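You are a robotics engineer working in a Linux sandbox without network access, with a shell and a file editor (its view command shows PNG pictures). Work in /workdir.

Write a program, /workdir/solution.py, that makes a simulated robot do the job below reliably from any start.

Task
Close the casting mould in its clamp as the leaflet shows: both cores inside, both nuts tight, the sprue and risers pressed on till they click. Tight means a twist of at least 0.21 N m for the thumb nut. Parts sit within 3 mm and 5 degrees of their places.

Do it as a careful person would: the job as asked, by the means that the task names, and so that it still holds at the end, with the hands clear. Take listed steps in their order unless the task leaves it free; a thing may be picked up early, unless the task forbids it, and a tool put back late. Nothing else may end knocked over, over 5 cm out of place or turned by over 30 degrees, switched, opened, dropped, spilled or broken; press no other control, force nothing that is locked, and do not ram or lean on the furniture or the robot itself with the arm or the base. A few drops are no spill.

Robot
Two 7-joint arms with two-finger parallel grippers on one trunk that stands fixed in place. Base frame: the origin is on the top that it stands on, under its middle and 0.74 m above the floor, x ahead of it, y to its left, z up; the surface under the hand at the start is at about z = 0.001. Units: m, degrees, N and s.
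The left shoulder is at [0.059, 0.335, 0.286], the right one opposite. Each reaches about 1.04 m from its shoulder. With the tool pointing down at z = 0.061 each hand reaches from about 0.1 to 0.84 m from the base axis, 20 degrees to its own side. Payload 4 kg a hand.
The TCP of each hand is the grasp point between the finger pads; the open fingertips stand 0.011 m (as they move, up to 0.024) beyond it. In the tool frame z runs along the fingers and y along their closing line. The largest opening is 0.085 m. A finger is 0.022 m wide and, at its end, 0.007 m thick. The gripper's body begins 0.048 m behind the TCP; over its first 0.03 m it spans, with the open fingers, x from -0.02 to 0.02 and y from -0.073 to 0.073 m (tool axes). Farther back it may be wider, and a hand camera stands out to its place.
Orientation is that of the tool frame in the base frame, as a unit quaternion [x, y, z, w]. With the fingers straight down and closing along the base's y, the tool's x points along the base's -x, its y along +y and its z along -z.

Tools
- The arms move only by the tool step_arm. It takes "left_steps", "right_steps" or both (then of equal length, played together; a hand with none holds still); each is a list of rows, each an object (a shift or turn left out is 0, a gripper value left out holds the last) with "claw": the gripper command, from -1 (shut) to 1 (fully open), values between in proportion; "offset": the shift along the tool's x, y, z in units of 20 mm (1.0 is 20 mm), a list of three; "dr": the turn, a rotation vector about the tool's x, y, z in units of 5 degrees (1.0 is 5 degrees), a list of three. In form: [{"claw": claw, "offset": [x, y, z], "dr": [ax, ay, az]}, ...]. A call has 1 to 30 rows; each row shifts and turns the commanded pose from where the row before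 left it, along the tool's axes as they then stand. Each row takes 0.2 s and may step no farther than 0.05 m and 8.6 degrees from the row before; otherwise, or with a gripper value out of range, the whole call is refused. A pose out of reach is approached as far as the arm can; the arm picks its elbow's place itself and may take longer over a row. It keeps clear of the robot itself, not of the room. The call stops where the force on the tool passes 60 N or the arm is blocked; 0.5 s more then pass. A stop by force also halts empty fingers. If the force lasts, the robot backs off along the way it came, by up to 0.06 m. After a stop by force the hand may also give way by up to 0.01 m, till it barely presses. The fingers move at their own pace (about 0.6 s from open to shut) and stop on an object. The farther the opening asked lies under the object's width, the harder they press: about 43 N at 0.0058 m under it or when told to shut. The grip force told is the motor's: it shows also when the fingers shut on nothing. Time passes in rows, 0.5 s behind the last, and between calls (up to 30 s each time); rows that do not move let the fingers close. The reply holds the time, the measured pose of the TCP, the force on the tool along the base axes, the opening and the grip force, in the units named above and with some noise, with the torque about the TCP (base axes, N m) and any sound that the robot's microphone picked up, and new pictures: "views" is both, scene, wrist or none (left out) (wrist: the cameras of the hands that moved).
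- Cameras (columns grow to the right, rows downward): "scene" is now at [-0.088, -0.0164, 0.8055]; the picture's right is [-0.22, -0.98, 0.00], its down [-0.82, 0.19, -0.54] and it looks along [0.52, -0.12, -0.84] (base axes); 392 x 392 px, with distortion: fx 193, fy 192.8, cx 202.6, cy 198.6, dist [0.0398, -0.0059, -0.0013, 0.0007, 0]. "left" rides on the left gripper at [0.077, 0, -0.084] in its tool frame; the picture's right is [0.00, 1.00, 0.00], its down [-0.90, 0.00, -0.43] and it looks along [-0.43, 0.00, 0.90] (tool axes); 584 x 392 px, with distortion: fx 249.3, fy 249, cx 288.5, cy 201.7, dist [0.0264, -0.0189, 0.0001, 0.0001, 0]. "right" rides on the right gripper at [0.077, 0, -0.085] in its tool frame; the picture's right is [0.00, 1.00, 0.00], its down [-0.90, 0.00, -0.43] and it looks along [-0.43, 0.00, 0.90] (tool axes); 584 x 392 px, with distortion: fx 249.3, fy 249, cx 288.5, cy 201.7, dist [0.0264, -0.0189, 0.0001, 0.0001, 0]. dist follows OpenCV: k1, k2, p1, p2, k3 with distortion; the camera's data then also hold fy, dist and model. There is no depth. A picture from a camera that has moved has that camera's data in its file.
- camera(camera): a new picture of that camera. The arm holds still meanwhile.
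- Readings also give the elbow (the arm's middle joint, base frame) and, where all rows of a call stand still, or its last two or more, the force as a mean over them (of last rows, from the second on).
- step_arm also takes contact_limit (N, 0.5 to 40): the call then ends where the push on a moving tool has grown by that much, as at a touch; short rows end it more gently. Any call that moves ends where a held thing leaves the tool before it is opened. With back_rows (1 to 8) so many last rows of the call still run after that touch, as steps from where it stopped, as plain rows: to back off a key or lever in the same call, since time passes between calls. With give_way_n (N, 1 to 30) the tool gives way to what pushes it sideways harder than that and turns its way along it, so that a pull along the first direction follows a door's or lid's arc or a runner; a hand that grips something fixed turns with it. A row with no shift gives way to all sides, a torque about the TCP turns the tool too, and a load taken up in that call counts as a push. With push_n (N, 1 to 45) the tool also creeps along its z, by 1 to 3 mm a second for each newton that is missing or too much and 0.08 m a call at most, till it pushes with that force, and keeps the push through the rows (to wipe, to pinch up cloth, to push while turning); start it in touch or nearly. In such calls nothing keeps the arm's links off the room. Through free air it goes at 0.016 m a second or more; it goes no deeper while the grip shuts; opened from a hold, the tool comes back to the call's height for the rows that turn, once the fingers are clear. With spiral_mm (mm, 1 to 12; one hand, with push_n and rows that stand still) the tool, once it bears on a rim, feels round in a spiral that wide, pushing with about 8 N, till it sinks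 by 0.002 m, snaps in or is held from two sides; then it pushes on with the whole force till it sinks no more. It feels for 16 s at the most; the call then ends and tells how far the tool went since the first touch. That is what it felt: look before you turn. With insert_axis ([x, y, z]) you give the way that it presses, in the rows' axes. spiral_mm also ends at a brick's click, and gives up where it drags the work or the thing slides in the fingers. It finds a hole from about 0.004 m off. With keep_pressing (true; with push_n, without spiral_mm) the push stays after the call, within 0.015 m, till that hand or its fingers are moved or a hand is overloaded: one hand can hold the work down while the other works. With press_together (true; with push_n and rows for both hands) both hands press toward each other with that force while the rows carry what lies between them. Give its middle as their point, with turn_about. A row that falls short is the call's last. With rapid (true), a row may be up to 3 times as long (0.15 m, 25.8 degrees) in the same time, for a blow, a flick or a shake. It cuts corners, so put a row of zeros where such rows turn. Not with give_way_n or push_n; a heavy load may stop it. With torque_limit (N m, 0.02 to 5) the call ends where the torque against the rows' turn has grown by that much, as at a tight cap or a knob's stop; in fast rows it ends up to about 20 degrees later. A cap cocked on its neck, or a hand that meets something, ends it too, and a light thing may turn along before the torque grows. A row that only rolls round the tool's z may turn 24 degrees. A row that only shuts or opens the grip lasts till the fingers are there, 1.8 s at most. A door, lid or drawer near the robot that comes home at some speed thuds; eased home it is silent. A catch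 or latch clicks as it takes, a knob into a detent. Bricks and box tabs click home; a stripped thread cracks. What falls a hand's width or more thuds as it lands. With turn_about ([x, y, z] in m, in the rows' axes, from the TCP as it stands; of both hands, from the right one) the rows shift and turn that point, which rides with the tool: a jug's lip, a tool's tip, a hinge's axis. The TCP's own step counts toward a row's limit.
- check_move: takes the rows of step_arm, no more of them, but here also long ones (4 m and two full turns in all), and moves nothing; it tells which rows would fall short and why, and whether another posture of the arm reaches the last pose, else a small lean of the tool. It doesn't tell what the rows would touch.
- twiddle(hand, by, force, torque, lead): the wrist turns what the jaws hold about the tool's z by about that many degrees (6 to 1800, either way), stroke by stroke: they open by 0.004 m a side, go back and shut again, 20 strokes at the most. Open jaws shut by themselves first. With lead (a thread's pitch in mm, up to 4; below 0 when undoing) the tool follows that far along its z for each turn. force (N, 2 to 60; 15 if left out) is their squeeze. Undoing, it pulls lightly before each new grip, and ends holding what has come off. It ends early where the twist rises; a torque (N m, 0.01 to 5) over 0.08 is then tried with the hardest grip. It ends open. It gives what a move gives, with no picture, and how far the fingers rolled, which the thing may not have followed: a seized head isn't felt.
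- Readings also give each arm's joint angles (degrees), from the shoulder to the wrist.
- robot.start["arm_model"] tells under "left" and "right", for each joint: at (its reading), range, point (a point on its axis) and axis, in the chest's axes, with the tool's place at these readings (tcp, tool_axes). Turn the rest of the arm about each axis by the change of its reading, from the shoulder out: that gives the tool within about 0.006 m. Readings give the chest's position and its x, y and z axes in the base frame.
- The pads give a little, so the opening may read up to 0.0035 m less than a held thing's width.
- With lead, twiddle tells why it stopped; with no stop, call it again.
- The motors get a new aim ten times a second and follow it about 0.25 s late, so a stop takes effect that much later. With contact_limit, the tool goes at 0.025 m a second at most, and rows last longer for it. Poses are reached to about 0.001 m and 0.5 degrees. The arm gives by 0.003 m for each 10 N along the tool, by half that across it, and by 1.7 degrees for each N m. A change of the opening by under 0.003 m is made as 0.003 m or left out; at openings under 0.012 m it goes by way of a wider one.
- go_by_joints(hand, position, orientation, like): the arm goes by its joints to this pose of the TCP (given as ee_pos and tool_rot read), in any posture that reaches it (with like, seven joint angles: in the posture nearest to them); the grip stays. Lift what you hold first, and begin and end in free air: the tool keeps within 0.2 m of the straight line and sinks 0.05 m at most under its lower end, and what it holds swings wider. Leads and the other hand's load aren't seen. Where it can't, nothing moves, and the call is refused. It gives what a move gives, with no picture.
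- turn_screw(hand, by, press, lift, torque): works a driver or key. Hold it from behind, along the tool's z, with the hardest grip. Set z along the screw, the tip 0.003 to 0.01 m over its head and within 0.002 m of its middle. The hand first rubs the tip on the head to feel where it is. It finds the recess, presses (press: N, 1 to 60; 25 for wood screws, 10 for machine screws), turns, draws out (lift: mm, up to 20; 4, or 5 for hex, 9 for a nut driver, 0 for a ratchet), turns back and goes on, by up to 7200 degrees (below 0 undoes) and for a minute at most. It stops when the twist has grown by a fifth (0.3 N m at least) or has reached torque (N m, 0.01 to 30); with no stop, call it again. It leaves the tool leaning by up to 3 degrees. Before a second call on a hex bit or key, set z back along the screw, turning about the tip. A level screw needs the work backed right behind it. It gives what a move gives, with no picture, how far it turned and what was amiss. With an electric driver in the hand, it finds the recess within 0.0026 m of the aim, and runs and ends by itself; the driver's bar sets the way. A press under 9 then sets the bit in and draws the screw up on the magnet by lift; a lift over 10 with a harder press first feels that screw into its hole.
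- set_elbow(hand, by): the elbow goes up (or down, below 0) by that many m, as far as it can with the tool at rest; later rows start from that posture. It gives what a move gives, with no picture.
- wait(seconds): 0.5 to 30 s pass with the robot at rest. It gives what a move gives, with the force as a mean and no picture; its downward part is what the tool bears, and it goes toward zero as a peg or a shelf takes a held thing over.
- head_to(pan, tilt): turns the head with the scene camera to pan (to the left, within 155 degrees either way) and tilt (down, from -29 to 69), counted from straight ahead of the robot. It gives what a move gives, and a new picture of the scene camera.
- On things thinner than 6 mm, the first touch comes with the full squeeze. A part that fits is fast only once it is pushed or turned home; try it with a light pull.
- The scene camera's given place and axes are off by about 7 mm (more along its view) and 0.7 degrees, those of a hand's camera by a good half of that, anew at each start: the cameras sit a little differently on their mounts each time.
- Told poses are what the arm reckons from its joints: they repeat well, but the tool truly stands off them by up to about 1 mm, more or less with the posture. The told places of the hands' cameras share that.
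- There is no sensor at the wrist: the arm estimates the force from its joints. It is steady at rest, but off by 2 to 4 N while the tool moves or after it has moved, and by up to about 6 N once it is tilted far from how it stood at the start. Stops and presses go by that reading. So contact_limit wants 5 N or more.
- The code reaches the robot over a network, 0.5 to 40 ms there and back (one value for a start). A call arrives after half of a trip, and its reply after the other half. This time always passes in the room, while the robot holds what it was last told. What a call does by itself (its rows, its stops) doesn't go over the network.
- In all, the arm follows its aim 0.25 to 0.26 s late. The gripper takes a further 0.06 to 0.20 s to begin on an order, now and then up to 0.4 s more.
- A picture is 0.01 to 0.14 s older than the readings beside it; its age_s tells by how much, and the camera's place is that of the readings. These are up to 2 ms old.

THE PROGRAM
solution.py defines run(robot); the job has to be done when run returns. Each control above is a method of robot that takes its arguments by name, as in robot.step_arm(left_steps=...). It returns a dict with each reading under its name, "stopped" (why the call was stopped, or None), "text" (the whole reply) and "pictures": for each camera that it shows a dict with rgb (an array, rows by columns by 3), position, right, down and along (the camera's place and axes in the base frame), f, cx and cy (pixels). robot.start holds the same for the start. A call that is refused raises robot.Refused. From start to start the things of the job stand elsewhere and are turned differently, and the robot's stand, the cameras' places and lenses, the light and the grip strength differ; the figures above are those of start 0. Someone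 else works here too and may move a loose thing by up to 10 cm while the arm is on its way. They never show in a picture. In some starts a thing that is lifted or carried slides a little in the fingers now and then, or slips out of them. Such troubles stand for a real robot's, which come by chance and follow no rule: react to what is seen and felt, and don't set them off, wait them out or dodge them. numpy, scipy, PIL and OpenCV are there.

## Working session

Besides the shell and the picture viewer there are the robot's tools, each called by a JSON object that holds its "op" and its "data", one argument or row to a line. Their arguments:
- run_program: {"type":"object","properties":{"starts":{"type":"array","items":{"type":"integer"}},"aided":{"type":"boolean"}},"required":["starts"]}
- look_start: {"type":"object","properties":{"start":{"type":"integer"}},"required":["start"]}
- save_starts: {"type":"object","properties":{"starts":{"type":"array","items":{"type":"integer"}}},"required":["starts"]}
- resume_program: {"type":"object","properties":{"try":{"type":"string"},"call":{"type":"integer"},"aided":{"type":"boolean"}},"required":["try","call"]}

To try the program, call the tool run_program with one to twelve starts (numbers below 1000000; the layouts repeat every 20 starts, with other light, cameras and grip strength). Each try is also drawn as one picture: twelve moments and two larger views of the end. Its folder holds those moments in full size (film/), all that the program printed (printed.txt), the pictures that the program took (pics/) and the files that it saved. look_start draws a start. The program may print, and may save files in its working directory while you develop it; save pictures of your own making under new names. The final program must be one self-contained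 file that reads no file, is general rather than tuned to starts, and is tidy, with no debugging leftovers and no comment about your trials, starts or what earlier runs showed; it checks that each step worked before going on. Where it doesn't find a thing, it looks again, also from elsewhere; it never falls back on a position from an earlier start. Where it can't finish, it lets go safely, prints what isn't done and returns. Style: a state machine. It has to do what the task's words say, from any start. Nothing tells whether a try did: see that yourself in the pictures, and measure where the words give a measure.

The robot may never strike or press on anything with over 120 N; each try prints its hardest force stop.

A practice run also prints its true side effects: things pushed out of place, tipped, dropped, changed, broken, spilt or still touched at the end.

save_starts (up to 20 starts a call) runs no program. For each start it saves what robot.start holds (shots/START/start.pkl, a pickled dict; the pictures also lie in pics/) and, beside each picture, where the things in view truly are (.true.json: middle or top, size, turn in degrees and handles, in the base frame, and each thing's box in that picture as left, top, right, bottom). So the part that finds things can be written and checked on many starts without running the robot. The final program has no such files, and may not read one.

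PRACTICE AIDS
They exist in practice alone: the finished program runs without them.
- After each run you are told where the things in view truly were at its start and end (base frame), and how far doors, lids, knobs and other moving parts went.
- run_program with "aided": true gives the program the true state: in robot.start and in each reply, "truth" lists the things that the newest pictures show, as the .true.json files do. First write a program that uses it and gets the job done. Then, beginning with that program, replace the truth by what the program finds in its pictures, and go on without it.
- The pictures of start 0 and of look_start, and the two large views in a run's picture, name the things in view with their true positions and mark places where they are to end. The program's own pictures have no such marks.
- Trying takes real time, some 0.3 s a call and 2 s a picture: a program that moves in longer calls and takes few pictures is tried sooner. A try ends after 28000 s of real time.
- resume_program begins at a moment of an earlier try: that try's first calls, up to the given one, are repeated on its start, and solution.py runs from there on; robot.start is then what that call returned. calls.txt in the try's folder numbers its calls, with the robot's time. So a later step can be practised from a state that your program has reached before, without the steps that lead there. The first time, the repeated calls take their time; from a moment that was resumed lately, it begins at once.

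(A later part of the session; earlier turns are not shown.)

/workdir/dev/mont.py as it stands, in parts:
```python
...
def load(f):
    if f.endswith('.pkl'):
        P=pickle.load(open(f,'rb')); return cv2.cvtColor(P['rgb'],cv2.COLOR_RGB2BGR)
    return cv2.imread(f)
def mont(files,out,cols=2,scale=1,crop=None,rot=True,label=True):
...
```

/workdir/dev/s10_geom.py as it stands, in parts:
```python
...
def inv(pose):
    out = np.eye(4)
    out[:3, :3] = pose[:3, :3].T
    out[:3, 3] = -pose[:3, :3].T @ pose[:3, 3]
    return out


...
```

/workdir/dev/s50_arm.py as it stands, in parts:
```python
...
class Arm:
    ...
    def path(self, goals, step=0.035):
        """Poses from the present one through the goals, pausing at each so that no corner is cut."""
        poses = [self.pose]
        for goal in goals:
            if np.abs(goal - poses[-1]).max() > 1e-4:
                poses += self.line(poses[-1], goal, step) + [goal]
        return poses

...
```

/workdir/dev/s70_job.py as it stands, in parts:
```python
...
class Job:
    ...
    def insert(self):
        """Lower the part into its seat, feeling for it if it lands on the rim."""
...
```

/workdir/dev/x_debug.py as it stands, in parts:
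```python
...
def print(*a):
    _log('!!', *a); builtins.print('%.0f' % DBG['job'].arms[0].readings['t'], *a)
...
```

```bash
cd /workdir && cut -c1-215 runs/016_start3/log.txt | awk '$1<800' | grep -v torque_limit | sed 's/stopped in row \([0-9]*\) ([a-z]* hand): the force on the tool.*/STOP \1/' | cut -c1-190
```

```text
   0.0 prepare l 
  17.5 find_clamp l 
  37.1     mount [ 3.36  1.39 -2.13] [-0.26  0.13  0.02] [338.2 -4.1 2.0] y-270.0 l0.0 0.89
  58.3     mount [1.8  0.12 1.58] [ 0.43 -0.05 -0.14] [338.1 -4.6 2.0] y-269.9 l0.0 0.89
  58.3     mat [-166.  154. -234.  234.]
  58.3 survey r lower mould half
  65.3     loose core 0.97 (422 -43) l0, lower 0.87 (233 103) l0, sprue 0.84 (381 -148) l90, riser 0.84 (325 -140) l94, upper 0.83 (399 152) l0, thumb 0.74 (263 20) l0, clamp 0.70 (247 -129)
  65.3 examine r lower mould half
  76.4     target 1.00 [233.1 102.5 2.2] y-232.0 l0.1 plan r cost 7 op 64 tw 240>220 tilt 0 seat cpu 0.7 cannot 0 v011
  76.4 approach r lower mould half
  79.8     fit lower 0.99 [233.3 102.7 2.2] y-232.0 l0.1 moved [ 0.13  0.21 -0.05] v012
  79.8     fit lower 0.99 [233.2 102.6 2.1] y-232.0 l0.1 moved [-0.03 -0.14 -0.13] v012
  79.8 grasp r lower mould half
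  81.7       {'contact_limit': 9} [232.7 102.4 31.5] y-52.1 l179.9 F [-0.3, 2.6, -0.3] T [-0.43, 0.02, -0.21] op 0.064 0.1 
  83.3 carry r lower mould half
  84.5     held 0.99 [ 0.08  0.03 29.72] change [ 0.22  0.04 -0.21] [-0.07  0.24 -0.03] v013
  88.1 align r lower mould half
  88.1     held 0.91 [-0.1   0.45 30.11] change [-0.18  0.43  0.39] [-0.02 -0.25  0.04] v014
  88.1     fit clamp 0.55 [338.5 -4.6 2.0] y-269.9 l0.0 moved [0.39 0.02 0.01] v014
  91.1 insert r lower mould half
  93.0       {'contact_limit': 6} [338.4 -4.9 42.0] y-90.3 l179.8 F [-0.1, 2.7, 3.4] T [-0.44, 0.07, -0.29] op 0.048 44.1 
  93.0     over seat -0.11
  93.0 release r lower mould half
  95.3 check r lower mould half
  95.3     fit lower 1.00 [338.4 -5.0 11.9] y89.8 l0.1 moved [ 0.33 -0.39 -0.14] v015
  95.3 survey r core
 100.3     loose core 0.93 (422 -43) l0, upper 0.85 (398 152) l0, riser 0.83 (325 -140) l94, sprue 0.83 (381 -148) l90, thumb 0.78 (263 20) l0, thumb 0.74 (165 -220) l0, clamp 0.72 (247 -129
 100.3 examine r core
 110.9     target 1.00 [422.4 -43.0 2.0] y23.1 l0.0 plan r cost 10 op 27 tw 255>220 tilt 0 seat cpu 0.3 cannot 0 v017
 110.9 approach r core
 113.9     fit core 0.97 [422.3 -42.6 2.1] y23.2 l0.1 moved [-0.1   0.42  0.04] v018
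 113.9     fit core 0.97 [422.4 -43.0 1.7] y23.3 l0.1 moved [ 0.11 -0.38 -0.38] v018
 113.9 grasp r core
 115.5       {'contact_limit': 9} [422.4 -43.4 40.0] y-67.2 l179.9 F [0.8, 1.0, 0.5] T [-0.19, 0.09, -0.24] op 0.0267 0.1 
 116.7 carry r core
 117.8     held 0.85 [ 0.08  0.32 38.5 ] change [-0.32  0.32  0.08] [-0.06 -0.79  0.03] v019
 120.6 align r core
 120.6     held 0.89 [ 0.35  0.23 38.52] change [ 0.26 -0.09  0.02] [ 0.02 -0.24 -0.01] v020
 120.6     fit lower 0.87 [338.5 -4.7 12.0] y89.9 l0.0 moved [ 0.41 -0.1  -0.03] v020
 122.2 insert r core
 123.9       {'contact_limit': 6} [338.3 6.4 62.0] y-90.2 l179.1 F [-0.4, 1.5, 2.3] T [-0.24, -0.01, -0.25] op 0.0127 45.3 
 123.9     over seat -0.51
 123.9 release r core
 126.2 check r core
 126.2     fit core 0.76 [338.8 7.9 24.2] y0.0 l0.0 moved [0.79 0.51 0.2 ] v021
 126.2 survey r core
 131.5     loose riser 0.86 (325 -140) l94, upper 0.85 (398 152) l0, sprue 0.83 (381 -148) l90, thumb 0.79 (165 -220) l0, thumb 0.76 (263 21) l0, clamp 0.72 (246 -129) l0, riser 0.62 (306 88
 131.5 examine r core
 141.1     target 0.78 [235.2 246.3 1.8] y51.8 l0.0 plan r cost 73 op 27 tw 159>222 tilt 0 seat cpu 0.4 cannot 0 v023
 141.1 approach r core
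 144.5     fit core 0.65 [235.3 247.1 1.7] y53.2 l0.0 moved [ 0.05  0.77 -0.09] v024
 144.5     fit core 0.68 [234.9 246.5 0.8] y53.5 l0.0 moved [-0.38 -0.57 -0.96] v024
 147.3 grasp r core
 148.8       {'contact_limit': 9} [234.8 246.0 38.0] y-126.6 l179.9 F [-0.4, 2.0, 1.5] T [-0.31, 0.09, -0.13] op 0.0272 0.0 
 150.0 carry r core
 151.1     held 0.53 [ 1.4   0.03 35.45] change [ 0.91  0.03 -2.57] [-0.01  2.63  0.01] v025
 155.5 align r core
 155.5     held 0.72 [ 2.06  0.18 35.46] change [0.66 0.15 0.01] [-0.03  0.92  0.03] v026
 155.5     fit lower 0.97 [338.5 -4.7 12.0] y89.8 l0.0 moved [ 0.42 -0.12 -0.02] v026
 157.1 insert r core
 158.3       {'contact_limit': 6} [338.1 -16.6 68.1] y-90.3 l176.8 F [-0.5, 2.7, 0.3] T [-0.43, 0.13, -0.26] op 0.0127 44.8 STOP 3
 165.6       {'push_n': 10, 'spiral_mm': 3} [337.1 -14.2 62.8] y-89.7 l176.7 F [1.2, 0.3, 2.2] T [0.04, 0.19, -0.28] op 0.0127 44.6 the right tool went since the first touch: [-0.0012, 0.002
 165.6 !! insert: the core did not go into its seat
 165.6 recover r core
 166.6 carry r core
 167.7     held 0.73 [-2.53  0.02 43.37] change [-4.59 -0.16  7.91] [ 0.04  2.71 -0.01] v027
 169.7 align r core
 169.7     held 0.83 [-2.68 -0.13 43.34] change [-0.15 -0.15 -0.02] [ 0.03  0.2  -0.01] v028
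 169.7     fit lower 0.99 [337.7 -5.0 12.0] y-269.9 l0.0 moved [-0.34 -0.42 -0.03] v028
 175.2 insert r core
 176.8       {'contact_limit': 6} [338.7 -9.1 68.9] y-89.7 l173.6 F [-0.1, 2.8, 1.5] T [-0.45, 0.15, -0.14] op 0.0127 45.2 STOP 5
 182.7       {'push_n': 10, 'spiral_mm': 3} [337.3 -13.1 62.5] y-89.7 l173.8 F [-0.1, 3.5, 1.1] T [-0.51, -0.05, -0.09] op 0.0127 44.7 the right tool went since the first touch: [-0.0014, -0
 182.7     over seat -4.30
 182.7 release r core
 185.2 check r core
 185.2     fit core 0.83 [337.3 -16.7 24.3] y-269.7 l0.2 moved [-0.72 -0.04  0.29] v029
 185.2 survey r upper mould half
 190.7     loose upper 0.85 (398 152) l0, sprue 0.83 (381 -148) l90, riser 0.82 (325 -140) l94, thumb 0.77 (263 21) l0, thumb 0.74 (166 -219) l0, clamp 0.71 (247 -129) l0, riser 0.58 (307 88
 190.7 examine r upper mould half
 198.4     target 1.00 [398.9 151.7 3.1] y27.7 l0.0 plan r cost 12 op 64 tw 153>221 tilt 0 seat cpu 0.6 cannot 0 v031
 198.4 approach r upper mould half
 201.4     fit upper 0.99 [399.1 151.7 2.6] y27.6 l0.0 moved [ 0.19 -0.04 -0.46] v032
 201.4     fit upper 0.99 [399.0 151.7 2.6] y27.6 l0.0 moved [-0.07 -0.01 -0.04] v032
 201.4 grasp r upper mould half
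 203.3       {'contact_limit': 9} [398.9 151.3 34.4] y-152.1 l179.7 F [-0.5, 2.6, 0.2] T [-0.38, -0.09, -0.2] op 0.0645 0.0 
 205.0 carry r upper mould half
 206.1     held 0.99 [-0.04  0.34 32.65] change [-0.38  0.34  0.15] [ 0.03 -0.22  0.09] v033
 210.2 align r upper mould half
 210.2     held 0.90 [-0.04  0.58 37.31] change [0.   0.25 4.66] [-0.    0.34 -0.06] v034
 210.2     fit lower 0.00 [338.1 -4.8 12.0] y-269.9 l0.0 moved [ 0.02 -0.21 -0.  ] v034
 211.5     held 0.99 [-0.25  0.29 37.43] change [-0.21 -0.3   0.13] [ 0.   -0.02 -0.04] v035
 211.5     fit lower 0.00 [337.9 -5.0 12.0] y-269.8 l0.0 moved [-0.13 -0.4  -0.  ] v035
 213.1 insert r upper mould half
 215.6       {'contact_limit': 6} [337.7 -4.7 69.0] y-89.9 l179.9 F [0.2, 3.4, 1.7] T [-0.45, 0.15, -0.14] op 0.048 43.4 STOP 9
 215.6     over seat 0.07
 215.6 release r upper mould half
 217.8 check r upper mould half
 217.8     fit upper 0.84 [337.7 -5.0 31.7] y-269.9 l0.2 moved [-0.39 -0.42  0.24] v036
 217.8 survey r clamp bar
 223.0     loose riser 0.86 (325 -140) l94, sprue 0.83 (381 -148) l90, thumb 0.77 (263 21) l0, clamp 0.71 (247 -129) l0, thumb 0.69 (165 -220) l0, riser 0.63 (306 88) l94 cpu 3.2
 223.0 examine r clamp bar
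 229.8     target 0.68 [246.3 -129.4 1.6] y79.4 l0.0 plan r cost 19 op 54 tw 212>221 tilt 0 seat cpu 0.8 cannot 0 v038
 229.8 approach r clamp bar
 233.3     fit clamp 0.75 [246.4 -129.2 1.2] y79.4 l0.0 moved [ 0.13  0.21 -0.41] v039
 233.3     fit clamp 0.66 [246.4 -129.3 1.2] y79.4 l0.1 moved [-0.07 -0.12  0.03] v039
 233.3 grasp r clamp bar
 235.1       {'contact_limit': 9} [246.6 -130.0 25.7] y-100.7 l179.7 F [-0.1, 2.1, -0.1] T [-0.33, 0.03, -0.22] op 0.054 0.0 
 236.8 carry r clamp bar
 237.9     held 0.88 [ 0.52  0.02 24.01] change [-0.4   0.03 -0.24] [ 0.09  0.13 -0.09] v040
 241.5 align r clamp bar
 241.5     held 0.86 [ 0.23  0.39 24.15] change [-0.28  0.37  0.14] [-0.01 -0.31 -0.06] v041
 241.5     fit clamp 0.00 [338.3 -4.8 2.0] y-269.9 l0.0 moved [ 0.21 -0.15  0.  ] v041
 247.3 insert r clamp bar
 250.9       {'contact_limit': 6} [337.8 -5.2 83.9] y-90.0 l179.8 F [-0.2, 0.1, 0.5] T [-0.01, -0.1, -0.17] op 0.04 44.9 
 250.9     over seat -0.25
 250.9 release r clamp bar
 253.4 check r clamp bar
 253.4     fit clamp 0.74 [337.7 -4.6 59.4] y-270.0 l0.3 moved [-0.38  0.08 -0.64] v042
 253.4 survey r thumb nut
 258.5     loose riser 0.86 (325 -140) l94, sprue 0.83 (381 -148) l90, thumb 0.75 (263 20) l0, thumb 0.72 (165 -220) l0, riser 0.67 (306 88) l94 cpu 1.5
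 258.5 examine r thumb nut
 263.9     target 0.85 [263.3 20.6 2.5] y2.9 l0.1 plan r cost 6 op 42 tw 123>126 tilt 0 seat cpu 0.7 cannot 0 v044
 263.9 approach r thumb nut
 267.1     fit thumb 0.73 [263.4 20.7 2.6] y3.4 l0.1 moved [0.11 0.11 0.15] v045
 267.1     fit thumb 0.72 [263.4 20.7 2.7] y3.9 l0.1 moved [-0.03 -0.06  0.03] v045
 268.5 grasp r thumb nut
 270.0       {'contact_limit': 9} [263.2 19.9 33.8] y-176.4 l179.8 F [-0.3, 2.7, 2.1] T [-0.42, 0.0, -0.2] op 0.0425 0.0 
 271.7 carry r thumb nut
 272.8     held 0.76 [-0.63  0.29 31.29] change [-0.81  0.29 -0.05] [ 0.02 -0.44 -0.  ] v046
 275.7 align r thumb nut
 275.7     held 0.88 [-0.58  0.22 31.43] change [ 0.05 -0.07  0.14] [ 0.03 -0.23  0.  ] v047
 275.7     fit clamp 0.00 [338.2 -4.5 2.0] y-269.8 l0.0 moved [0.09 0.07 0.02] v047
 281.3 insert r thumb nut
 283.0       {'contact_limit': 6} [337.4 53.6 109.7] y-179.9 l179.5 F [-0.7, 1.5, 4.7] T [-0.24, 0.18, -0.21] op 0.0267 45.1 
 283.0     over seat 8.27
 283.0 release r thumb nut
 285.3 check r thumb nut
 285.3     fit thumb 0.76 [338.0 53.4 77.8] y1.0 l0.4 moved [ 0.11 -0.   -0.15] v048
 285.3 survey r thumb nut
 289.7     loose riser 0.85 (325 -140) l94, sprue 0.83 (381 -148) l90, thumb 0.72 (165 -220) l0, riser 0.53 (306 88) l94 cpu 1.5
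 289.7 examine r thumb nut
 306.7     target 0.58 [164.0 -219.9 1.7] y20.8 l0.0 plan l cost 8 op 42 tw 190>175 tilt 0 seat cpu 2.0 cannot 12 v050
 306.7 approach l thumb nut
 310.4     fit thumb 0.49 [164.4 -220.0 1.6] y21.1 l0.0 moved [ 0.37 -0.18 -0.09] v051
 310.4     fit thumb 0.49 [164.1 -219.8 1.0] y21.2 l0.0 moved [-0.3   0.29 -0.59] v051
 311.9 grasp l thumb nut
 313.4       {'contact_limit': 9} [164.1 -220.2 31.6] y-248.9 l180.0 F [0.5, -0.6, 0.6] T [-0.02, 0.13, 0.04] op 0.0425 0.0 
 315.2 carry l thumb nut
 316.4     held 0.84 [-0.68 -0.64 31.27] change [ 0.02 -0.63 -0.13] [ 0.02 -0.63  0.05] v052
 320.2 align l thumb nut
 320.2     held 0.87 [ 0.5  -0.77 31.63] change [ 1.18 -0.14  0.36] [0.   0.04 0.03] v053
 320.2     fit clamp 0.00 [338.3 -4.1 2.0] y89.9 l0.0 moved [0.21 0.49 0.01] v053
 325.8 insert l thumb nut
 327.6       {'contact_limit': 6} [337.6 -62.5 110.5] y-239.9 l179.3 F [1.2, -0.2, 2.7] T [0.05, 0.21, 0.11] op 0.0267 45.2 
 327.6     over seat 8.88
 327.6 release l thumb nut
 329.8 check l thumb nut
 329.8     fit thumb 0.84 [338.7 -62.9 78.1] y29.2 l0.3 moved [ 0.54 -0.27  0.14] v054
 329.8 run_down l sprue
 335.0     fit thumb 0.83 [338.3 -62.4 76.5] y83.2 l0.0 moved [ 0.14  0.23 -1.48] v055
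 335.0     fit thumb 0.86 [338.3 -62.4 76.5] y-252.3 l0.0 moved [ 0.12  0.21 -1.53] v055
 335.0     fit thumb 0.85 [338.3 -62.4 76.5] y-249.6 l0.0 moved [ 0.12  0.23 -1.48] v055
 339.3       {'contact_limit': 9} [337.9 -63.0 109.1] y-100.0 l179.7 F [1.2, 1.6, 2.0] T [-0.25, 0.17, 0.15] op 0.0367 0.0 
 388.8     fit thumb 0.78 [338.0 -62.3 72.7] y88.5 l0.0 moved [-0.14  0.27 -0.01] v056
 388.8     fit thumb 0.79 [338.0 -62.3 72.7] y89.5 l0.0 moved [-0.17  0.27 -0.01] v056
 388.8     fit thumb 0.77 [338.1 -62.3 72.7] y-243.3 l0.0 moved [-0.13  0.27 -0.01] v056
 415.5     fit thumb 0.81 [338.0 -62.3 70.6] y-269.8 l0.0 moved [-0.13  0.33 -0.35] v057
 415.5     fit thumb 0.80 [338.0 -62.3 70.5] y-268.5 l0.0 moved [-0.16  0.3  -0.4 ] v057
 415.5     fit thumb 0.78 [338.0 -62.3 70.6] y-244.3 l0.0 moved [-0.14  0.33 -0.37] v057
 419.0     fit thumb 0.75 [338.1 53.6 76.4] y-263.3 l0.0 moved [ 0.14  0.22 -1.56] v058
 419.0     fit thumb 0.77 [338.1 53.6 76.5] y-259.8 l0.0 moved [ 0.15  0.24 -1.5 ] v058
 419.0     fit thumb 0.78 [338.1 53.6 76.5] y-258.4 l0.0 moved [ 0.13  0.23 -1.53] v058
 423.3       {'contact_limit': 9} [337.6 54.0 108.1] y-90.4 l179.7 F [0.4, 0.9, 3.0] T [-0.16, 0.19, 0.21] op 0.0372 0.1 
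 475.4     fit thumb 0.68 [338.2 53.6 72.7] y-261.8 l0.0 moved [0.22 0.23 0.02] v059
 475.4     fit thumb 0.69 [338.2 53.6 72.7] y-261.0 l0.0 moved [ 0.2   0.22 -0.01] v059
 475.4     fit thumb 0.69 [338.1 53.6 72.7] y-259.9 l0.0 moved [ 0.19  0.19 -0.05] v059
 499.8     fit thumb 0.72 [338.0 53.6 71.0] y-264.5 l0.0 moved [0.08 0.26 0.06] v060
 499.8     fit thumb 0.72 [338.0 53.6 71.0] y-261.4 l0.0 moved [0.08 0.23 0.06] v060
 499.8     fit thumb 0.72 [338.0 53.6 71.0] y-260.2 l0.0 moved [0.06 0.22 0.03] v060
 501.1 tighten l sprue
 502.8     fit thumb 0.70 [338.1 53.6 70.5] y-265.1 l0.0 moved [ 0.12  0.23 -0.46] v061
 502.8     fit thumb 0.71 [338.1 53.6 70.6] y-260.2 l0.0 moved [ 0.13  0.24 -0.43] v061
 502.8     fit thumb 0.71 [338.1 53.6 70.5] y-257.2 l0.0 moved [ 0.1   0.23 -0.52] v061
 507.1       {'contact_limit': 9} [337.9 53.4 102.6] y-90.3 l179.7 F [1.0, 2.1, 0.1] T [-0.15, 0.25, 0.15] op 0.0372 0.0 
 515.2     fit thumb 0.79 [338.2 -62.4 70.6] y89.9 l0.0 moved [0.03 0.25 0.06] v062
 515.2     fit thumb 0.80 [338.2 -62.4 70.6] y-268.5 l0.0 moved [0.   0.25 0.  ] v062
 515.2     fit thumb 0.80 [338.2 -62.4 70.6] y-242.0 l0.0 moved [0.05 0.25 0.05] v062
 518.1       {'contact_limit': 9} [338.5 -62.7 103.6] y-99.9 l179.8 F [1.6, -0.4, 1.9] T [0.14, 0.32, 0.03] op 0.0375 0.1 
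 529.3     fit thumb 0.70 [338.1 53.6 70.4] y-263.6 l0.0 moved [0.1  0.26 0.01] v063
 529.3     fit thumb 0.71 [338.0 53.6 70.4] y-262.1 l0.0 moved [0.08 0.26 0.01] v063
 529.3     fit thumb 0.71 [338.0 53.6 70.4] y-259.8 l0.0 moved [0.03 0.24 0.02] v063
 533.6       {'contact_limit': 9} [338.2 53.7 102.9] y-90.1 l179.7 F [-0.1, 1.2, 2.4] T [-0.1, 0.06, -0.01] op 0.0375 0.0 
 545.1     fit thumb 0.79 [338.3 -62.4 70.5] y88.8 l0.0 moved [0.09 0.24 0.32] v064
 545.1     fit thumb 0.77 [338.2 -62.5 70.2] y-259.7 l0.0 moved [0.   0.16 0.08] v064
 545.1     fit thumb 0.78 [338.2 -62.4 70.4] y-245.6 l0.0 moved [0.05 0.18 0.23] v064
 548.1       {'contact_limit': 9} [337.5 -62.5 103.6] y-100.0 l179.7 F [-0.8, 0.6, 3.5] T [-0.08, -0.06, 0.16] op 0.0375 0.0 
 559.3     fit thumb 0.71 [338.2 53.6 69.9] y-265.6 l0.0 moved [ 0.23  0.23 -0.01] v065
 559.3     fit thumb 0.72 [338.2 53.6 70.0] y-260.8 l0.0 moved [0.26 0.23 0.05] v065
 559.3     fit thumb 0.70 [338.2 53.6 69.8] y-254.3 l0.0 moved [ 0.2   0.18 -0.12] v065
 562.3       {'contact_limit': 9} [338.2 53.4 103.0] y-90.2 l179.7 F [2.3, 0.4, 1.9] T [0.02, 0.32, 0.15] op 0.0367 0.1 
 572.8     fit thumb 0.78 [338.2 -62.4 70.0] y-269.9 l0.0 moved [ 0.06  0.22 -0.11] v066
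 572.8     fit thumb 0.79 [338.2 -62.4 69.9] y-268.4 l0.0 moved [ 0.04  0.19 -0.16] v066
 572.8     fit thumb 0.78 [338.2 -62.4 69.9] y-245.5 l0.0 moved [ 0.01  0.21 -0.17] v066
 577.0       {'contact_limit': 9} [338.5 -62.9 101.5] y-100.1 l179.8 F [0.7, 1.6, 1.5] T [-0.16, 0.15, 0.16] op 0.0375 0.1 
 588.1     fit thumb 0.69 [338.1 53.6 70.2] y-266.3 l0.0 moved [0.17 0.21 0.63] v067
 588.1     fit thumb 0.69 [338.1 53.6 70.2] y-264.2 l0.0 moved [0.17 0.2  0.6 ] v067
 588.1     fit thumb 0.70 [338.1 53.5 70.0] y-253.4 l0.0 moved [0.16 0.15 0.45] v067
 591.1       {'contact_limit': 9} [338.4 52.7 102.2] y-90.2 l179.8 F [0.2, -0.7, 1.3] T [0.14, 0.16, 0.08] op 0.0375 0.0 
 601.7     fit thumb 0.79 [338.4 -62.5 69.8] y-269.4 l0.0 moved [0.22 0.13 0.25] v068
 601.7     fit thumb 0.80 [338.4 -62.5 69.7] y-267.3 l0.0 moved [0.17 0.13 0.17] v068
 601.7     fit thumb 0.78 [338.4 -62.5 69.7] y-242.1 l0.0 moved [0.21 0.13 0.23] v068
 606.0       {'contact_limit': 9} [338.6 -61.8 102.3] y-99.8 l179.7 F [1.3, 0.0, 1.0] T [0.12, 0.14, 0.06] op 0.0367 0.1 
 617.5     fit thumb 0.68 [338.1 53.6 69.6] y-265.6 l0.0 moved [0.18 0.18 0.02] v069
 617.5     fit thumb 0.70 [338.2 53.6 69.7] y-260.5 l0.0 moved [0.22 0.22 0.04] v069
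 617.5     fit thumb 0.70 [338.1 53.6 69.5] y-258.3 l0.0 moved [ 0.18  0.2  -0.07] v069
 620.5       {'contact_limit': 9} [338.1 53.4 101.4] y-90.4 l179.8 F [0.9, -0.7, 0.6] T [0.12, 0.15, 0.07] op 0.0375 0.0 
 630.9     fit thumb 0.80 [338.2 -62.4 69.5] y-270.0 l0.0 moved [-0.02  0.22  0.24] v070
 630.9     fit thumb 0.81 [338.1 -62.4 69.4] y-268.5 l0.0 moved [-0.05  0.21  0.19] v070
 630.9     fit thumb 0.79 [338.2 -62.4 69.5] y-242.4 l0.0 moved [-0.02  0.21  0.21] v070
 633.9       {'contact_limit': 9} [338.9 -62.2 102.0] y-99.8 l179.8 F [0.2, -0.1, 1.7] T [-0.09, 0.05, -0.02] op 0.0375 0.0 
 645.2     fit thumb 0.70 [338.1 53.6 68.9] y-265.9 l0.0 moved [ 0.19  0.22 -0.23] v071
 645.2     fit thumb 0.70 [338.2 53.6 68.9] y-260.9 l0.0 moved [ 0.24  0.25 -0.21] v071
 645.2     fit thumb 0.71 [338.1 53.6 68.8] y-256.8 l0.0 moved [ 0.18  0.21 -0.31] v071
 648.1       {'contact_limit': 9} [338.4 53.5 101.4] y-90.6 l179.7 F [1.6, 0.4, 3.1] T [0.16, 0.17, 0.07] op 0.0367 0.1 
 662.8     fit thumb 0.80 [338.1 -62.3 69.1] y89.0 l0.0 moved [-0.1   0.29  0.08] v072
 662.8     fit thumb 0.79 [338.1 -62.3 69.1] y-269.8 l0.0 moved [-0.12  0.28  0.06] v072
 662.8     fit thumb 0.78 [338.0 -62.4 69.1] y-244.0 l0.0 moved [-0.17  0.26  0.04] v072
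 667.1       {'contact_limit': 9} [338.5 -62.6 101.1] y-100.0 l179.7 F [2.8, 0.8, 0.3] T [-0.13, 0.53, 0.16] op 0.0367 0.0 
 679.9     fit thumb 0.68 [338.3 53.6 68.1] y85.9 l0.0 moved [ 0.34  0.17 -0.26] v073
 679.9     fit thumb 0.64 [338.3 53.5 68.1] y-254.1 l0.0 moved [ 0.31  0.15 -0.31] v073
 679.9     fit thumb 0.70 [338.3 53.6 68.2] y-248.3 l0.0 moved [ 0.31  0.2  -0.23] v073
 684.2       {'contact_limit': 9} [337.2 53.2 100.4] y-90.4 l179.7 F [2.0, 1.0, 4.0] T [-0.15, 0.41, 0.07] op 0.0367 0.0 
 692.5 survey l sprue
 696.6     loose sprue 0.90 (380 -148) l90, riser 0.87 (324 -140) l94, riser 0.60 (305 89) l94 cpu 0.7
 696.6 examine l sprue
 702.3     target 0.83 [378.1 -167.6 16.5] y81.8 l90.0 plan l cost 23 op 43 tw 138>182 tilt 0 [362.5 -225.9 16.5] y-240.0 l90.0 cpu 1.3 cannot 0 v075
 702.3 approach l sprue
 705.9     fit sprue 0.97 [378.3 -168.2 16.8] y82.0 l89.9 moved [ 0.2  -0.66  0.24] v076
 705.9     fit sprue 0.90 [378.3 -168.0 16.5] y82.0 l89.9 moved [-0.07  0.26 -0.26] v076
 707.3 grasp l sprue
 709.5       {'contact_limit': 9} [381.3 -142.9 32.6] y81.9 l179.8 F [0.2, -0.5, 1.9] T [0.02, 0.0, 0.09] op 0.0432 0.2 
 710.6 carry l sprue
 711.7     held 0.94 [25.53 -0.38 16.24] change [ 0.28 -0.38  0.15] [ 0.   -0.39 -0.16] v077
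 714.6 set_down l sprue
 714.6     held 0.94 [26.   -0.69 16.28] change [ 0.47 -0.31  0.05] [ 0.   -0.07  0.05] v078
 716.7       {'contact_limit': 8} [349.4 -203.4 32.9] y-240.0 l179.4 F [-0.3, -0.2, 1.1] T [0.01, 0.0, 0.0] op 0.0288 44.3 
 717.8 examine l sprue
 721.1     target 0.82 [363.8 -224.9 17.0] y-240.0 l90.0 plan l cost 31 op 43 tw 183>184 tilt 45 [202.0 16.1 2.0] y-240.0 l0.0 cpu 1.4 cannot 0 v079
 721.1 approach l sprue
 726.9     fit sprue 0.79 [364.5 -225.3 17.3] y-239.9 l90.0 moved [ 0.61 -0.43  0.29] v080
 726.9     fit sprue 0.76 [364.1 -225.2 18.3] y-240.0 l90.0 moved [-0.32  0.13  1.  ] v080
 728.4 grasp l sprue
 730.7       {'contact_limit': 9} [344.6 -192.4 30.0] y-240.0 l134.7 F [-0.4, 3.4, 2.1] T [-0.26, 0.12, -0.05] op 0.0435 0.0 
 731.8 carry l sprue
 733.0     held 0.91 [18.26 -0.82 36.03] change [-0.39 -0.82  0.66] [ 0.08 -0.14 -0.1 ] v081
 738.8 set_down l sprue
 738.8     held 0.85 [17.31 -1.25 37.03] change [-0.95 -0.43  1.01] [-0.05 -1.13  0.09] v082
 742.2       {'contact_limit': 8} [207.6 3.8 40.9] y-240.0 l136.2 F [1.5, -2.7, 3.9] T [0.02, 0.0, 0.21] op 0.0288 44.2 
 743.2 examine l sprue
 746.7     target 0.92 [201.1 15.6 2.0] y2.0 l0.1 plan l cost 2 op 43 tw 188>186 tilt 0 seat cpu 1.5 cannot 0 v083
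 746.7 approach l sprue
 750.6     fit sprue 0.97 [201.0 15.5 2.0] y1.6 l0.1 moved [-0.07 -0.18 -0.03] v084
 750.6     fit sprue 0.90 [201.0 15.7 1.7] y1.7 l0.1 moved [ 0.03  0.2  -0.28] v084
 750.6 grasp l sprue
 752.9       {'contact_limit': 9} [201.3 15.4 43.2] y-238.2 l179.9 F [0.8, 0.2, -0.1] T [0.09, 0.12, 0.11] op 0.0435 0.1 
 754.5 carry l sprue
 755.6     held 0.89 [-0.3  -0.95 41.85] change [ 0.18 -0.95  0.14] [-0.1  -0.08  0.  ] v085
 759.0 align l sprue
 759.0     held 0.82 [-0.12 -1.02 41.86] change [ 0.18 -0.07  0.01] [-0.04  0.39  0.  ] v086
 759.0     fit clamp 0.00 [337.8 -3.9 60.0] y-270.0 l0.0 moved [-0.24  0.7  -0.01] v086
 764.8 insert l sprue
 766.8       {'contact_limit': 6} [337.1 -5.1 112.3] y-225.0 l179.9 F [0.6, 0.3, 4.6] T [-0.01, 0.2, 0.09] op 0.0288 44.6 
 766.8     over seat 0.44
 766.8 release l sprue
 769.2 press l sprue
 773.5       {'contact_limit': 6} [338.6 -4.7 135.4] y-225.0 l179.9 F [-1.3, 2.1, 2.6] T [-0.31, -0.08, 0.23] op 0.0135 0.0 STOP 7
 774.7       {'push_n': 15} [339.0 -5.2 134.2] y-225.0 l180.0 F [-3.1, 3.7, 13.8] T [-0.19, -0.11, 0.29] op 0.0135 0.5 
 775.8       {'push_n': 25} [339.3 -4.9 133.2] y-224.9 l180.0 F [-4.4, 6.6, 26.7] T [-0.12, -0.11, 0.16] op 0.014 1.3 heard: snap
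 778.1 check l sprue
 778.1     fit sprue 0.84 [337.6 -4.0 69.5] y15.5 l0.0 moved [-0.42  0.64 -1.49] v087
 778.1 survey l riser
 782.3     loose riser 0.84 (323 -140) l94, riser 0.60 (305 89) l94 cpu 0.6
 782.3 examine l riser
 786.5 !! examine: no way to take the riser
 786.5 recover l riser
 789.5 survey l riser
 793.8     loose riser 0.65 (324 -139) l94, riser 0.62 (305 89) l94 cpu 0.6
 793.8 examine l riser
 798.4 !! examine: no way to take the riser
 798.4 recover l riser
```

```bash
cd /workdir/runs && python3 /workdir/dev/show.py 016_start0/v023* 016_start0/v024* 016_start0/v026* 016_start0/v027* 016_start3/v023* 016_start3/v024* 016_start3/v025* 016_start3/v026* 016_start3/v027* 016_start3/v028* 016_start3/v033* 016_start3/v034* -c 4 -s 330 -p 45; grep torque_limit 016_start3/log.txt | cut -c1-150 | tail -19;  grep torque_limit 016_start2/log.txt | cut -c1-150 | tail -12; grep -h "held" 016_start2/log.txt | cut -c1-120
```

```text
 467.9       {'torque_limit': 0.4} [337.8 52.8 105.0] y-0.3 l179.8 F [-1.5, 0.0, 0.7] T [0.08, -0.02, 0.17] op 0.0267 16.7 
 480.4       {'torque_limit': 0.4} [337.7 53.2 103.6] y-0.6 l179.7 F [-2.4, 0.2, 1.7] T [-0.02, 0.33, 0.14] op 0.0267 17.3 
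 491.5       {'torque_limit': 0.4} [337.8 52.9 103.2] y29.2 l179.6 F [-3.8, -2.0, 1.0] T [0.16, 0.23, 0.15] op 0.0267 17.3 
 510.2       {'torque_limit': 0.4} [337.9 53.2 102.6] y-150.5 l179.9 F [1.7, -0.9, 1.5] T [0.1, 0.19, 0.13] op 0.0288 44.9 
 522.3       {'torque_limit': 0.4} [338.2 -63.0 103.2] y-220.1 l179.8 F [1.2, -1.5, 3.4] T [0.0, 0.31, 0.19] op 0.0288 44.4 
 538.7       {'torque_limit': 0.4} [338.3 52.6 102.8] y-210.4 l179.7 F [-0.4, -1.7, 0.8] T [-0.24, -0.07, 0.05] op 0.0285 44.5 
 552.4       {'torque_limit': 0.4} [338.3 -63.2 103.4] y-219.8 l179.9 F [1.1, -0.4, 3.7] T [-0.03, 0.1, 0.01] op 0.0267 44.8 
 566.4       {'torque_limit': 0.4} [338.3 52.8 102.6] y-210.7 l179.6 F [-0.1, -3.1, 3.2] T [-0.26, 0.26, 0.04] op 0.0288 44.8 
 581.1       {'torque_limit': 0.4} [338.2 -63.0 101.2] y-220.0 l180.0 F [3.1, -0.6, 2.1] T [-0.02, 0.47, 0.14] op 0.0288 44.5 
 595.4       {'torque_limit': 0.4} [337.7 53.3 101.6] y-210.0 l179.8 F [-2.9, 1.3, 2.5] T [-0.43, 0.01, 0.15] op 0.0267 44.2 
 610.5       {'torque_limit': 0.4} [338.7 -63.7 102.0] y-220.2 l179.8 F [2.2, -0.7, -0.5] T [-0.23, 0.2, 0.13] op 0.0285 44.7 
 624.5       {'torque_limit': 0.4} [338.4 52.6 102.0] y-210.6 l179.9 F [3.0, -3.9, 1.7] T [0.11, 0.42, 0.13] op 0.0285 44.6 
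 638.2       {'torque_limit': 0.4} [337.8 -63.2 101.7] y-219.3 l179.6 F [-1.8, 0.5, 2.5] T [-0.01, -0.01, 0.5] op 0.0267 45.3 
 653.2       {'torque_limit': 0.4} [337.7 53.3 101.2] y-208.2 l179.7 F [-0.3, -0.3, 7.8] T [0.07, 0.16, 0.11] op 0.0267 45.0 stopped in row 13 (left h
 656.4       {'torque_limit': 0.4} [337.8 53.3 101.0] y-209.7 l179.7 F [-0.7, 0.2, 0.5] T [-0.06, -0.07, -0.25] op 0.0267 44.9 stopped in row 2 (left 
 670.8       {'torque_limit': 0.4} [338.6 -62.7 101.5] y-163.8 l180.0 F [0.4, 1.9, 4.4] T [-0.18, 0.13, -0.52] op 0.0267 44.9 stopped in row 9 (left h
 674.3       {'torque_limit': 0.4} [338.9 -62.8 101.7] y-165.7 l179.9 F [-0.1, 1.3, 1.9] T [-0.16, -0.1, -0.09] op 0.0267 44.8 stopped in row 3 (left 
 687.1       {'torque_limit': 0.4} [338.1 53.4 100.1] y-127.7 l179.7 F [3.0, -1.2, 1.8] T [-0.01, 0.37, -0.6] op 0.0272 45.2 stopped in row 6 (left ha
 690.0       {'torque_limit': 0.4} [338.4 53.7 100.0] y-131.3 l179.8 F [-0.1, 1.0, 7.6] T [0.08, 0.16, -0.15] op 0.0267 44.9 stopped in row 3 (left ha
 567.9       {'torque_limit': 0.4} [337.4 53.2 104.7] y-0.3 l179.6 F [-8.7, 1.0, -0.4] T [0.35, -0.22, 0.12] op 0.0269 19.7 
 581.6       {'torque_limit': 0.4} [337.5 53.2 103.7] y-0.5 l179.8 F [-7.2, 0.1, 1.0] T [0.05, -0.4, -0.1] op 0.0269 19.9 
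 593.7       {'torque_limit': 0.4} [338.3 52.1 102.7] y-210.6 l179.6 F [-5.0, -1.3, -0.8] T [0.15, -0.37, -0.15] op 0.0269 20.5 
 609.1       {'torque_limit': 0.4} [338.3 53.0 103.0] y-150.3 l179.8 F [-2.2, -2.2, 0.1] T [0.23, -0.36, 0.03] op 0.0288 51.9 
 622.1       {'torque_limit': 0.4} [337.6 -63.6 103.8] y-219.7 l180.0 F [-4.3, -3.6, -0.5] T [0.3, -0.41, 0.06] op 0.0269 51.7 
 637.4       {'torque_limit': 0.4} [338.1 52.2 102.4] y-210.6 l179.8 F [-4.5, -2.6, -1.0] T [0.09, -0.31, -0.05] op 0.0269 51.8 
 651.6       {'torque_limit': 0.4} [339.2 -63.6 102.7] y-179.9 l179.7 F [-1.1, -1.6, 0.4] T [0.02, -0.34, -0.1] op 0.0288 51.6 stopped in row 10 (left
 656.2       {'torque_limit': 0.4} [338.5 -64.1 102.9] y-213.1 l179.8 F [-2.0, 1.2, 5.0] T [0.18, -0.42, -0.52] op 0.0269 51.7 stopped in row 9 (left 
 672.9       {'torque_limit': 0.4} [339.6 51.4 102.3] y-203.1 l179.7 F [-1.3, -2.0, -0.7] T [0.03, -0.38, 0.17] op 0.0269 51.3 stopped in row 13 (left
 675.8       {'torque_limit': 0.4} [339.7 51.3 102.5] y-203.3 l179.5 F [-0.3, -1.6, -0.8] T [0.05, -0.36, 0.16] op 0.0269 51.3 stopped in row 2 (left 
 688.6       {'torque_limit': 0.4} [339.3 -62.0 102.6] y-142.7 l179.7 F [-0.4, -0.1, -0.2] T [0.32, 0.0, -0.72] op 0.0276 51.2 stopped in row 6 (left 
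 691.6       {'torque_limit': 0.4} [339.5 -62.1 102.7] y-148.5 l179.8 F [-1.4, -0.8, 0.3] T [0.25, -0.23, 0.0] op 0.0269 52.0 stopped in row 4 (left h
 109.4     held 0.89 [ 0.63  0.45 30.21] change [ 0.15  0.45 -0.39] [-0.01  0.18 -0.18] v014
 113.6     held 0.92 [ 0.8   0.76 30.49] change [0.16 0.32 0.29] [-0.03  0.29  0.08] v015
 146.6     held 0.89 [-0.08 -0.11 41.31] change [ 0.32 -0.1   0.2 ] [ 0.02 -0.84 -0.01] v020
 150.1     held 0.85 [-0.27  0.74 41.41] change [-0.19  0.84  0.1 ] [-0.16 -0.39  0.08] v021
 191.6     held 0.75 [-0.19  0.12 38.31] change [-0.27  0.13  0.04] [-0.02 -0.6  -0.  ] v027
 195.2     held 0.88 [-0.53  0.11 38.35] change [-0.34 -0.01  0.04] [-0.   -0.37  0.01] v028
 205.4       {'push_n': 10, 'spiral_mm': 3} [337.2 -18.0 61.7] y-89.7 l179.2 F [-1.8, 1.7, 1.6] T [-0.12, -0.13, 0.03] o
 228.6     held 0.99 [ 0.1   0.58 31.93] change [ 0.6   0.57 -0.32] [ 0.12  0.13 -0.06] v033
 232.3     held 0.97 [-0.35  0.73 32.18] change [-0.46  0.15  0.25] [-0.07 -0.06 -0.08] v034
 293.3     held 0.78 [ 0.02 -0.76 25.34] change [-0.55 -0.76 -0.29] [ 0.09 -0.27 -0.62] v039
 297.5     held 0.86 [-1.25 -1.09 25.36] change [-1.27 -0.33  0.02] [ 0.11 -0.04 -0.04] v040
 328.9     held 0.78 [-3.73  0.27 30.75] change [-0.48  0.27 -0.41] [ 0.   -1.23 -0.05] v045
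 333.3     held 0.90 [-2.89 -0.97 30.72] change [ 0.84 -1.25 -0.04] [ 0.04 -0.88  0.03] v046
 360.1     held 0.85 [-0.21 -1.13 30.95] change [ 0.01 -1.13 -0.11] [ 0.02 -0.38 -0.04] v051
 363.1     held 0.92 [-0.41 -1.06 30.75] change [-0.19  0.07 -0.19] [ 0.02 -0.14 -0.06] v052
 710.7     held 0.94 [25.28 -0.81 16.21] change [ 0.44 -0.81  0.34] [ 0.   -0.46 -0.05] v070
 714.0     held 0.87 [24.16 -1.28 16.09] change [-1.12 -0.47 -0.12] [ 0.   -0.2   0.05] v071
 730.8     held 0.94 [17.27 -0.91 37.65] change [ 0.13 -0.91  1.03] [-0.1   0.02  0.24] v074
 735.5     held 0.97 [15.01 -1.18 37.86] change [-2.26 -0.27  0.21] [-0.05  0.03  0.1 ] v075
 752.9     held 0.90 [ 0.46 -1.25 41.72] change [ 0.16 -1.25  0.05] [-0.03 -0.17 -0.01] v078
 756.3     held 0.85 [ 0.7  -1.08 41.91] change [0.24 0.18 0.19] [0.04 0.15 0.01] v079
 794.3     held 0.97 [21.8   0.41 18.09] change [ 0.44  0.41 -0.17] [-0.01  0.25  0.07] v084
 799.2     held 0.88 [23.38 -0.91 17.99] change [ 1.58 -1.31 -0.1 ] [ 0.03  0.28 -0.3 ] v085
 818.2     held 0.86 [12.68 -1.09 38.42] change [ 0.85 -1.09  0.21] [ 0.2   0.02 -0.12] v088
 824.1     held 0.74 [ 9.01 -1.35 40.16] change [-3.67 -0.26  1.74] [ 0.06 -2.55 -0.05] v089
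 839.8     held 0.77 [-0.21 -1.06 42.8 ] change [-0.58 -1.07 -0.04] [ 0.04 -0.22 -0.01] v092
 843.5     held 0.67 [-0.3  -1.15 42.76] change [-0.1  -0.08 -0.05] [-0.01  0.04 -0.  ] v093
```

View /workdir/a.png

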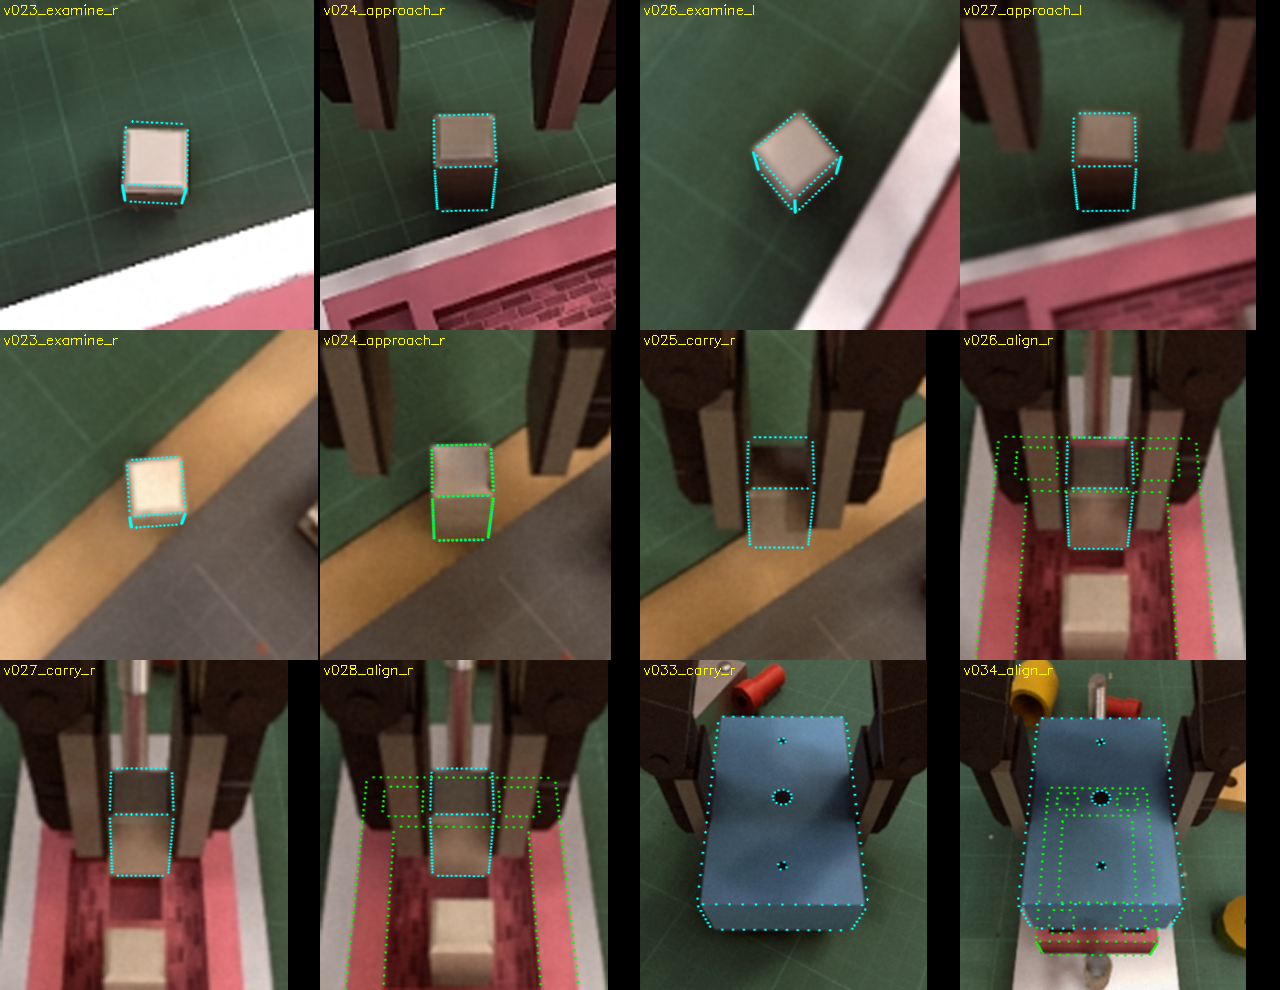

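```bash
cd /workdir && ls; ls shots | tr '\n' ' '; ls shots/3 shots/3/pics; python3 -c "
import json,glob,pickle
d=json.load(open(glob.glob('shots/3/pics/*left.true.json')[0])); print(json.dumps(d)[:1100])
s=pickle.load(open('shots/3/start.pkl','rb')); print(s['arm_model']['left'])
"; cat dev/tab.py tab.py 2>/dev/null | head -40; grep -n "check_move" runs/016_start3/calls.txt | head -3 | cut -c1-300
```

```text
a.png
b.png
dev
dev_old
m1.png
m2.png
pics
runs
shots
solution.py
start0
tab.py
0 1 10 11 12 13 14 15 16 17 18 19 2 3 4 5 6 7 8 9 shots/3:
pics
start.pkl

shots/3/pics:
000_left.json
000_left.png
000_left.true.json
000_right.json
000_right.png
000_right.true.json
000_scene.json
000_scene.png
000_scene.true.json
{"time_s": 0.0, "things": [{"name": "lower mould half", "centre": [0.233, 0.102, 0.014], "size": [0.08, 0.05, 0.024], "yaw": 128.0, "tilt": 0, "foot_top_z": [0.002, 0.026], "box": [200, -10, 265, 27]}, {"name": "window core", "centre": [0.235, 0.246, 0.012], "size": [0.013, 0.013, 0.023], "yaw": -36.0, "tilt": 0, "foot_top_z": [0.0, 0.023], "box": [332, -10, 345, -1]}, {"name": "window core", "centre": [0.422, -0.043, 0.014], "size": [0.013, 0.013, 0.023], "yaw": -68.0, "tilt": 0, "foot_top_z": [0.002, 0.025], "box": [151, 123, 167, 135]}, {"name": "upper mould half", "centre": [0.399, 0.151, 0.016], "size": [0.08, 0.05, 0.028], "yaw": 28.0, "tilt": 0, "foot_top_z": [0.002, 0.031], "box": [247, 83, 298, 146]}, {"name": "clamp bar", "centre": [0.246, -0.13, 0.011], "size": [0.144, 0.04, 0.018], "yaw": -101.0, "tilt": 0, "foot_top_z": [0.002, 0.02], "box": [21, -9, 129, 32]}, {"name": "thumb nut", "centre": [0.165, -0.22, 0.01], "size": [0.029, 0.029, 0.016], "yaw": 99.0, "tilt": 11, "foot_top_z": [-0.001, 0.02]}, {"name": "vent riser", "centre": [0.325, -0.141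, 0.009], "size": [0.016,
{'at': [-3.65, 14.85, -35.83, 81.97, 8.66, 85.95, 148.12], 'range': [[-175.0, 175.0], [-126.0, 126.0], [-175.0, 175.0], [2.0, 145.0], [-175.0, 175.0], [-117.0, 117.0], [-175.0, 175.0]], 'point': [[0.06, 0.33, -0.1283], [0.0597, 0.3354, 0.0], [0.1131, 0.3452, 0.2034], [0.1636, 0.3432, 0.4077], [0.3369, 0.228, 0.3939], [0.4265, 0.172, 0.3864], [0.4264, 0.1719, 0.2189]], 'axis': [[0.0, 0.0, -1.0], [-0.0636, 0.998, 0.0], [0.2558, 0.0163, 0.9666], [0.5131, 0.8451, -0.1501], [0.847, -0.5269, -0.0708], [0.5282, 0.8491, 0.0002], [-0.0001, 0.0003, -1.0]], 'slides': [False, False, False, False, False, False, False], 'tcp': [0.4264, 0.172, 0.0769], 'tool_axes': [[-1.0, 0.0, 0.0001], [0.0, 1.0, 0.0003], [-0.0001, 0.0003, -1.0]]}
import json,pickle
for s in range(20):
    T={}
    for c in ['scene','left','right']:
        for t in json.load(open(f'shots/{s}/pics/000_{c}.true.json'))['things']:
            T[(t['name'],tuple(t['centre']))]=t
    st=pickle.load(open(f'shots/{s}/start.pkl','rb'))
    print('==',s,st['left_ee_pos'],st['right_ee_pos'],st['head pan, tilt'],st['chest position'])
    for k,t in sorted(T.items()):
        if any(w in t['name'] for w in ['mould','core','clamp','nut','riser','sprue']):
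            print('  %-17s %s y%5.0f t%3d %s'%(t['name'],t['centre'],t['yaw'],t['tilt'], t['size'] if s==0 else ''), {a:b for a,b in t.items() if a not in ('name','centre','yaw','tilt','size','box','foot_top_z')} or '')
30:30 71.3 s check_move
34:34 77.1 s check_move
54:54 106.0 s check_move
```

```bash
cd /workdir/runs/016_start2 && python3 - <<'E'
import sys,glob,cv2,numpy as np,pickle
sys.path.insert(0,'/workdir/dev')
from mont import mont
ims=[]
for a,b in (('039','040'),('045','046'),('084','085'),('088','089')):
    A,B=[pickle.load(open(glob.glob(f'v{k}_*')[0],'rb')) for k in (a,b)]
    for d in (A,B):
        print((np.linalg.inv(d['tool'])@d['told'])[:3,3].round(4), d['opening'])
    crop=lambda d: cv2.rotate(cv2.resize(d['rgb'][170:350,200:380,::-1],None,fx=2,fy=2,interpolation=cv2.INTER_CUBIC),cv2.ROTATE_180)
    x,y=crop(A),crop(B)
    g=lambda i: (255*(cv2.cvtColor(i,cv2.COLOR_BGR2GRAY)/255)**0.5).astype(np.uint8)
    ims+=[x,y,np.dstack([g(x),g(x),g(y)])]
mont(ims,'/workdir/a.png',3,rot=False)
E
```

```text
[ 0.0779 -0.0008 -0.0858] 0.0401
[ 0.0764 -0.0012 -0.0858] 0.0401
[ 0.0753  0.0003 -0.0858] 0.0269
[ 0.0765 -0.0012 -0.086 ] 0.0269
[ 0.076   0.0003 -0.086 ] 0.0125
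[ 0.0775 -0.0011 -0.0861] 0.0125
[ 0.0778 -0.0013 -0.0853] 0.0115
[ 0.0754 -0.0014 -0.0851] 0.0115
```

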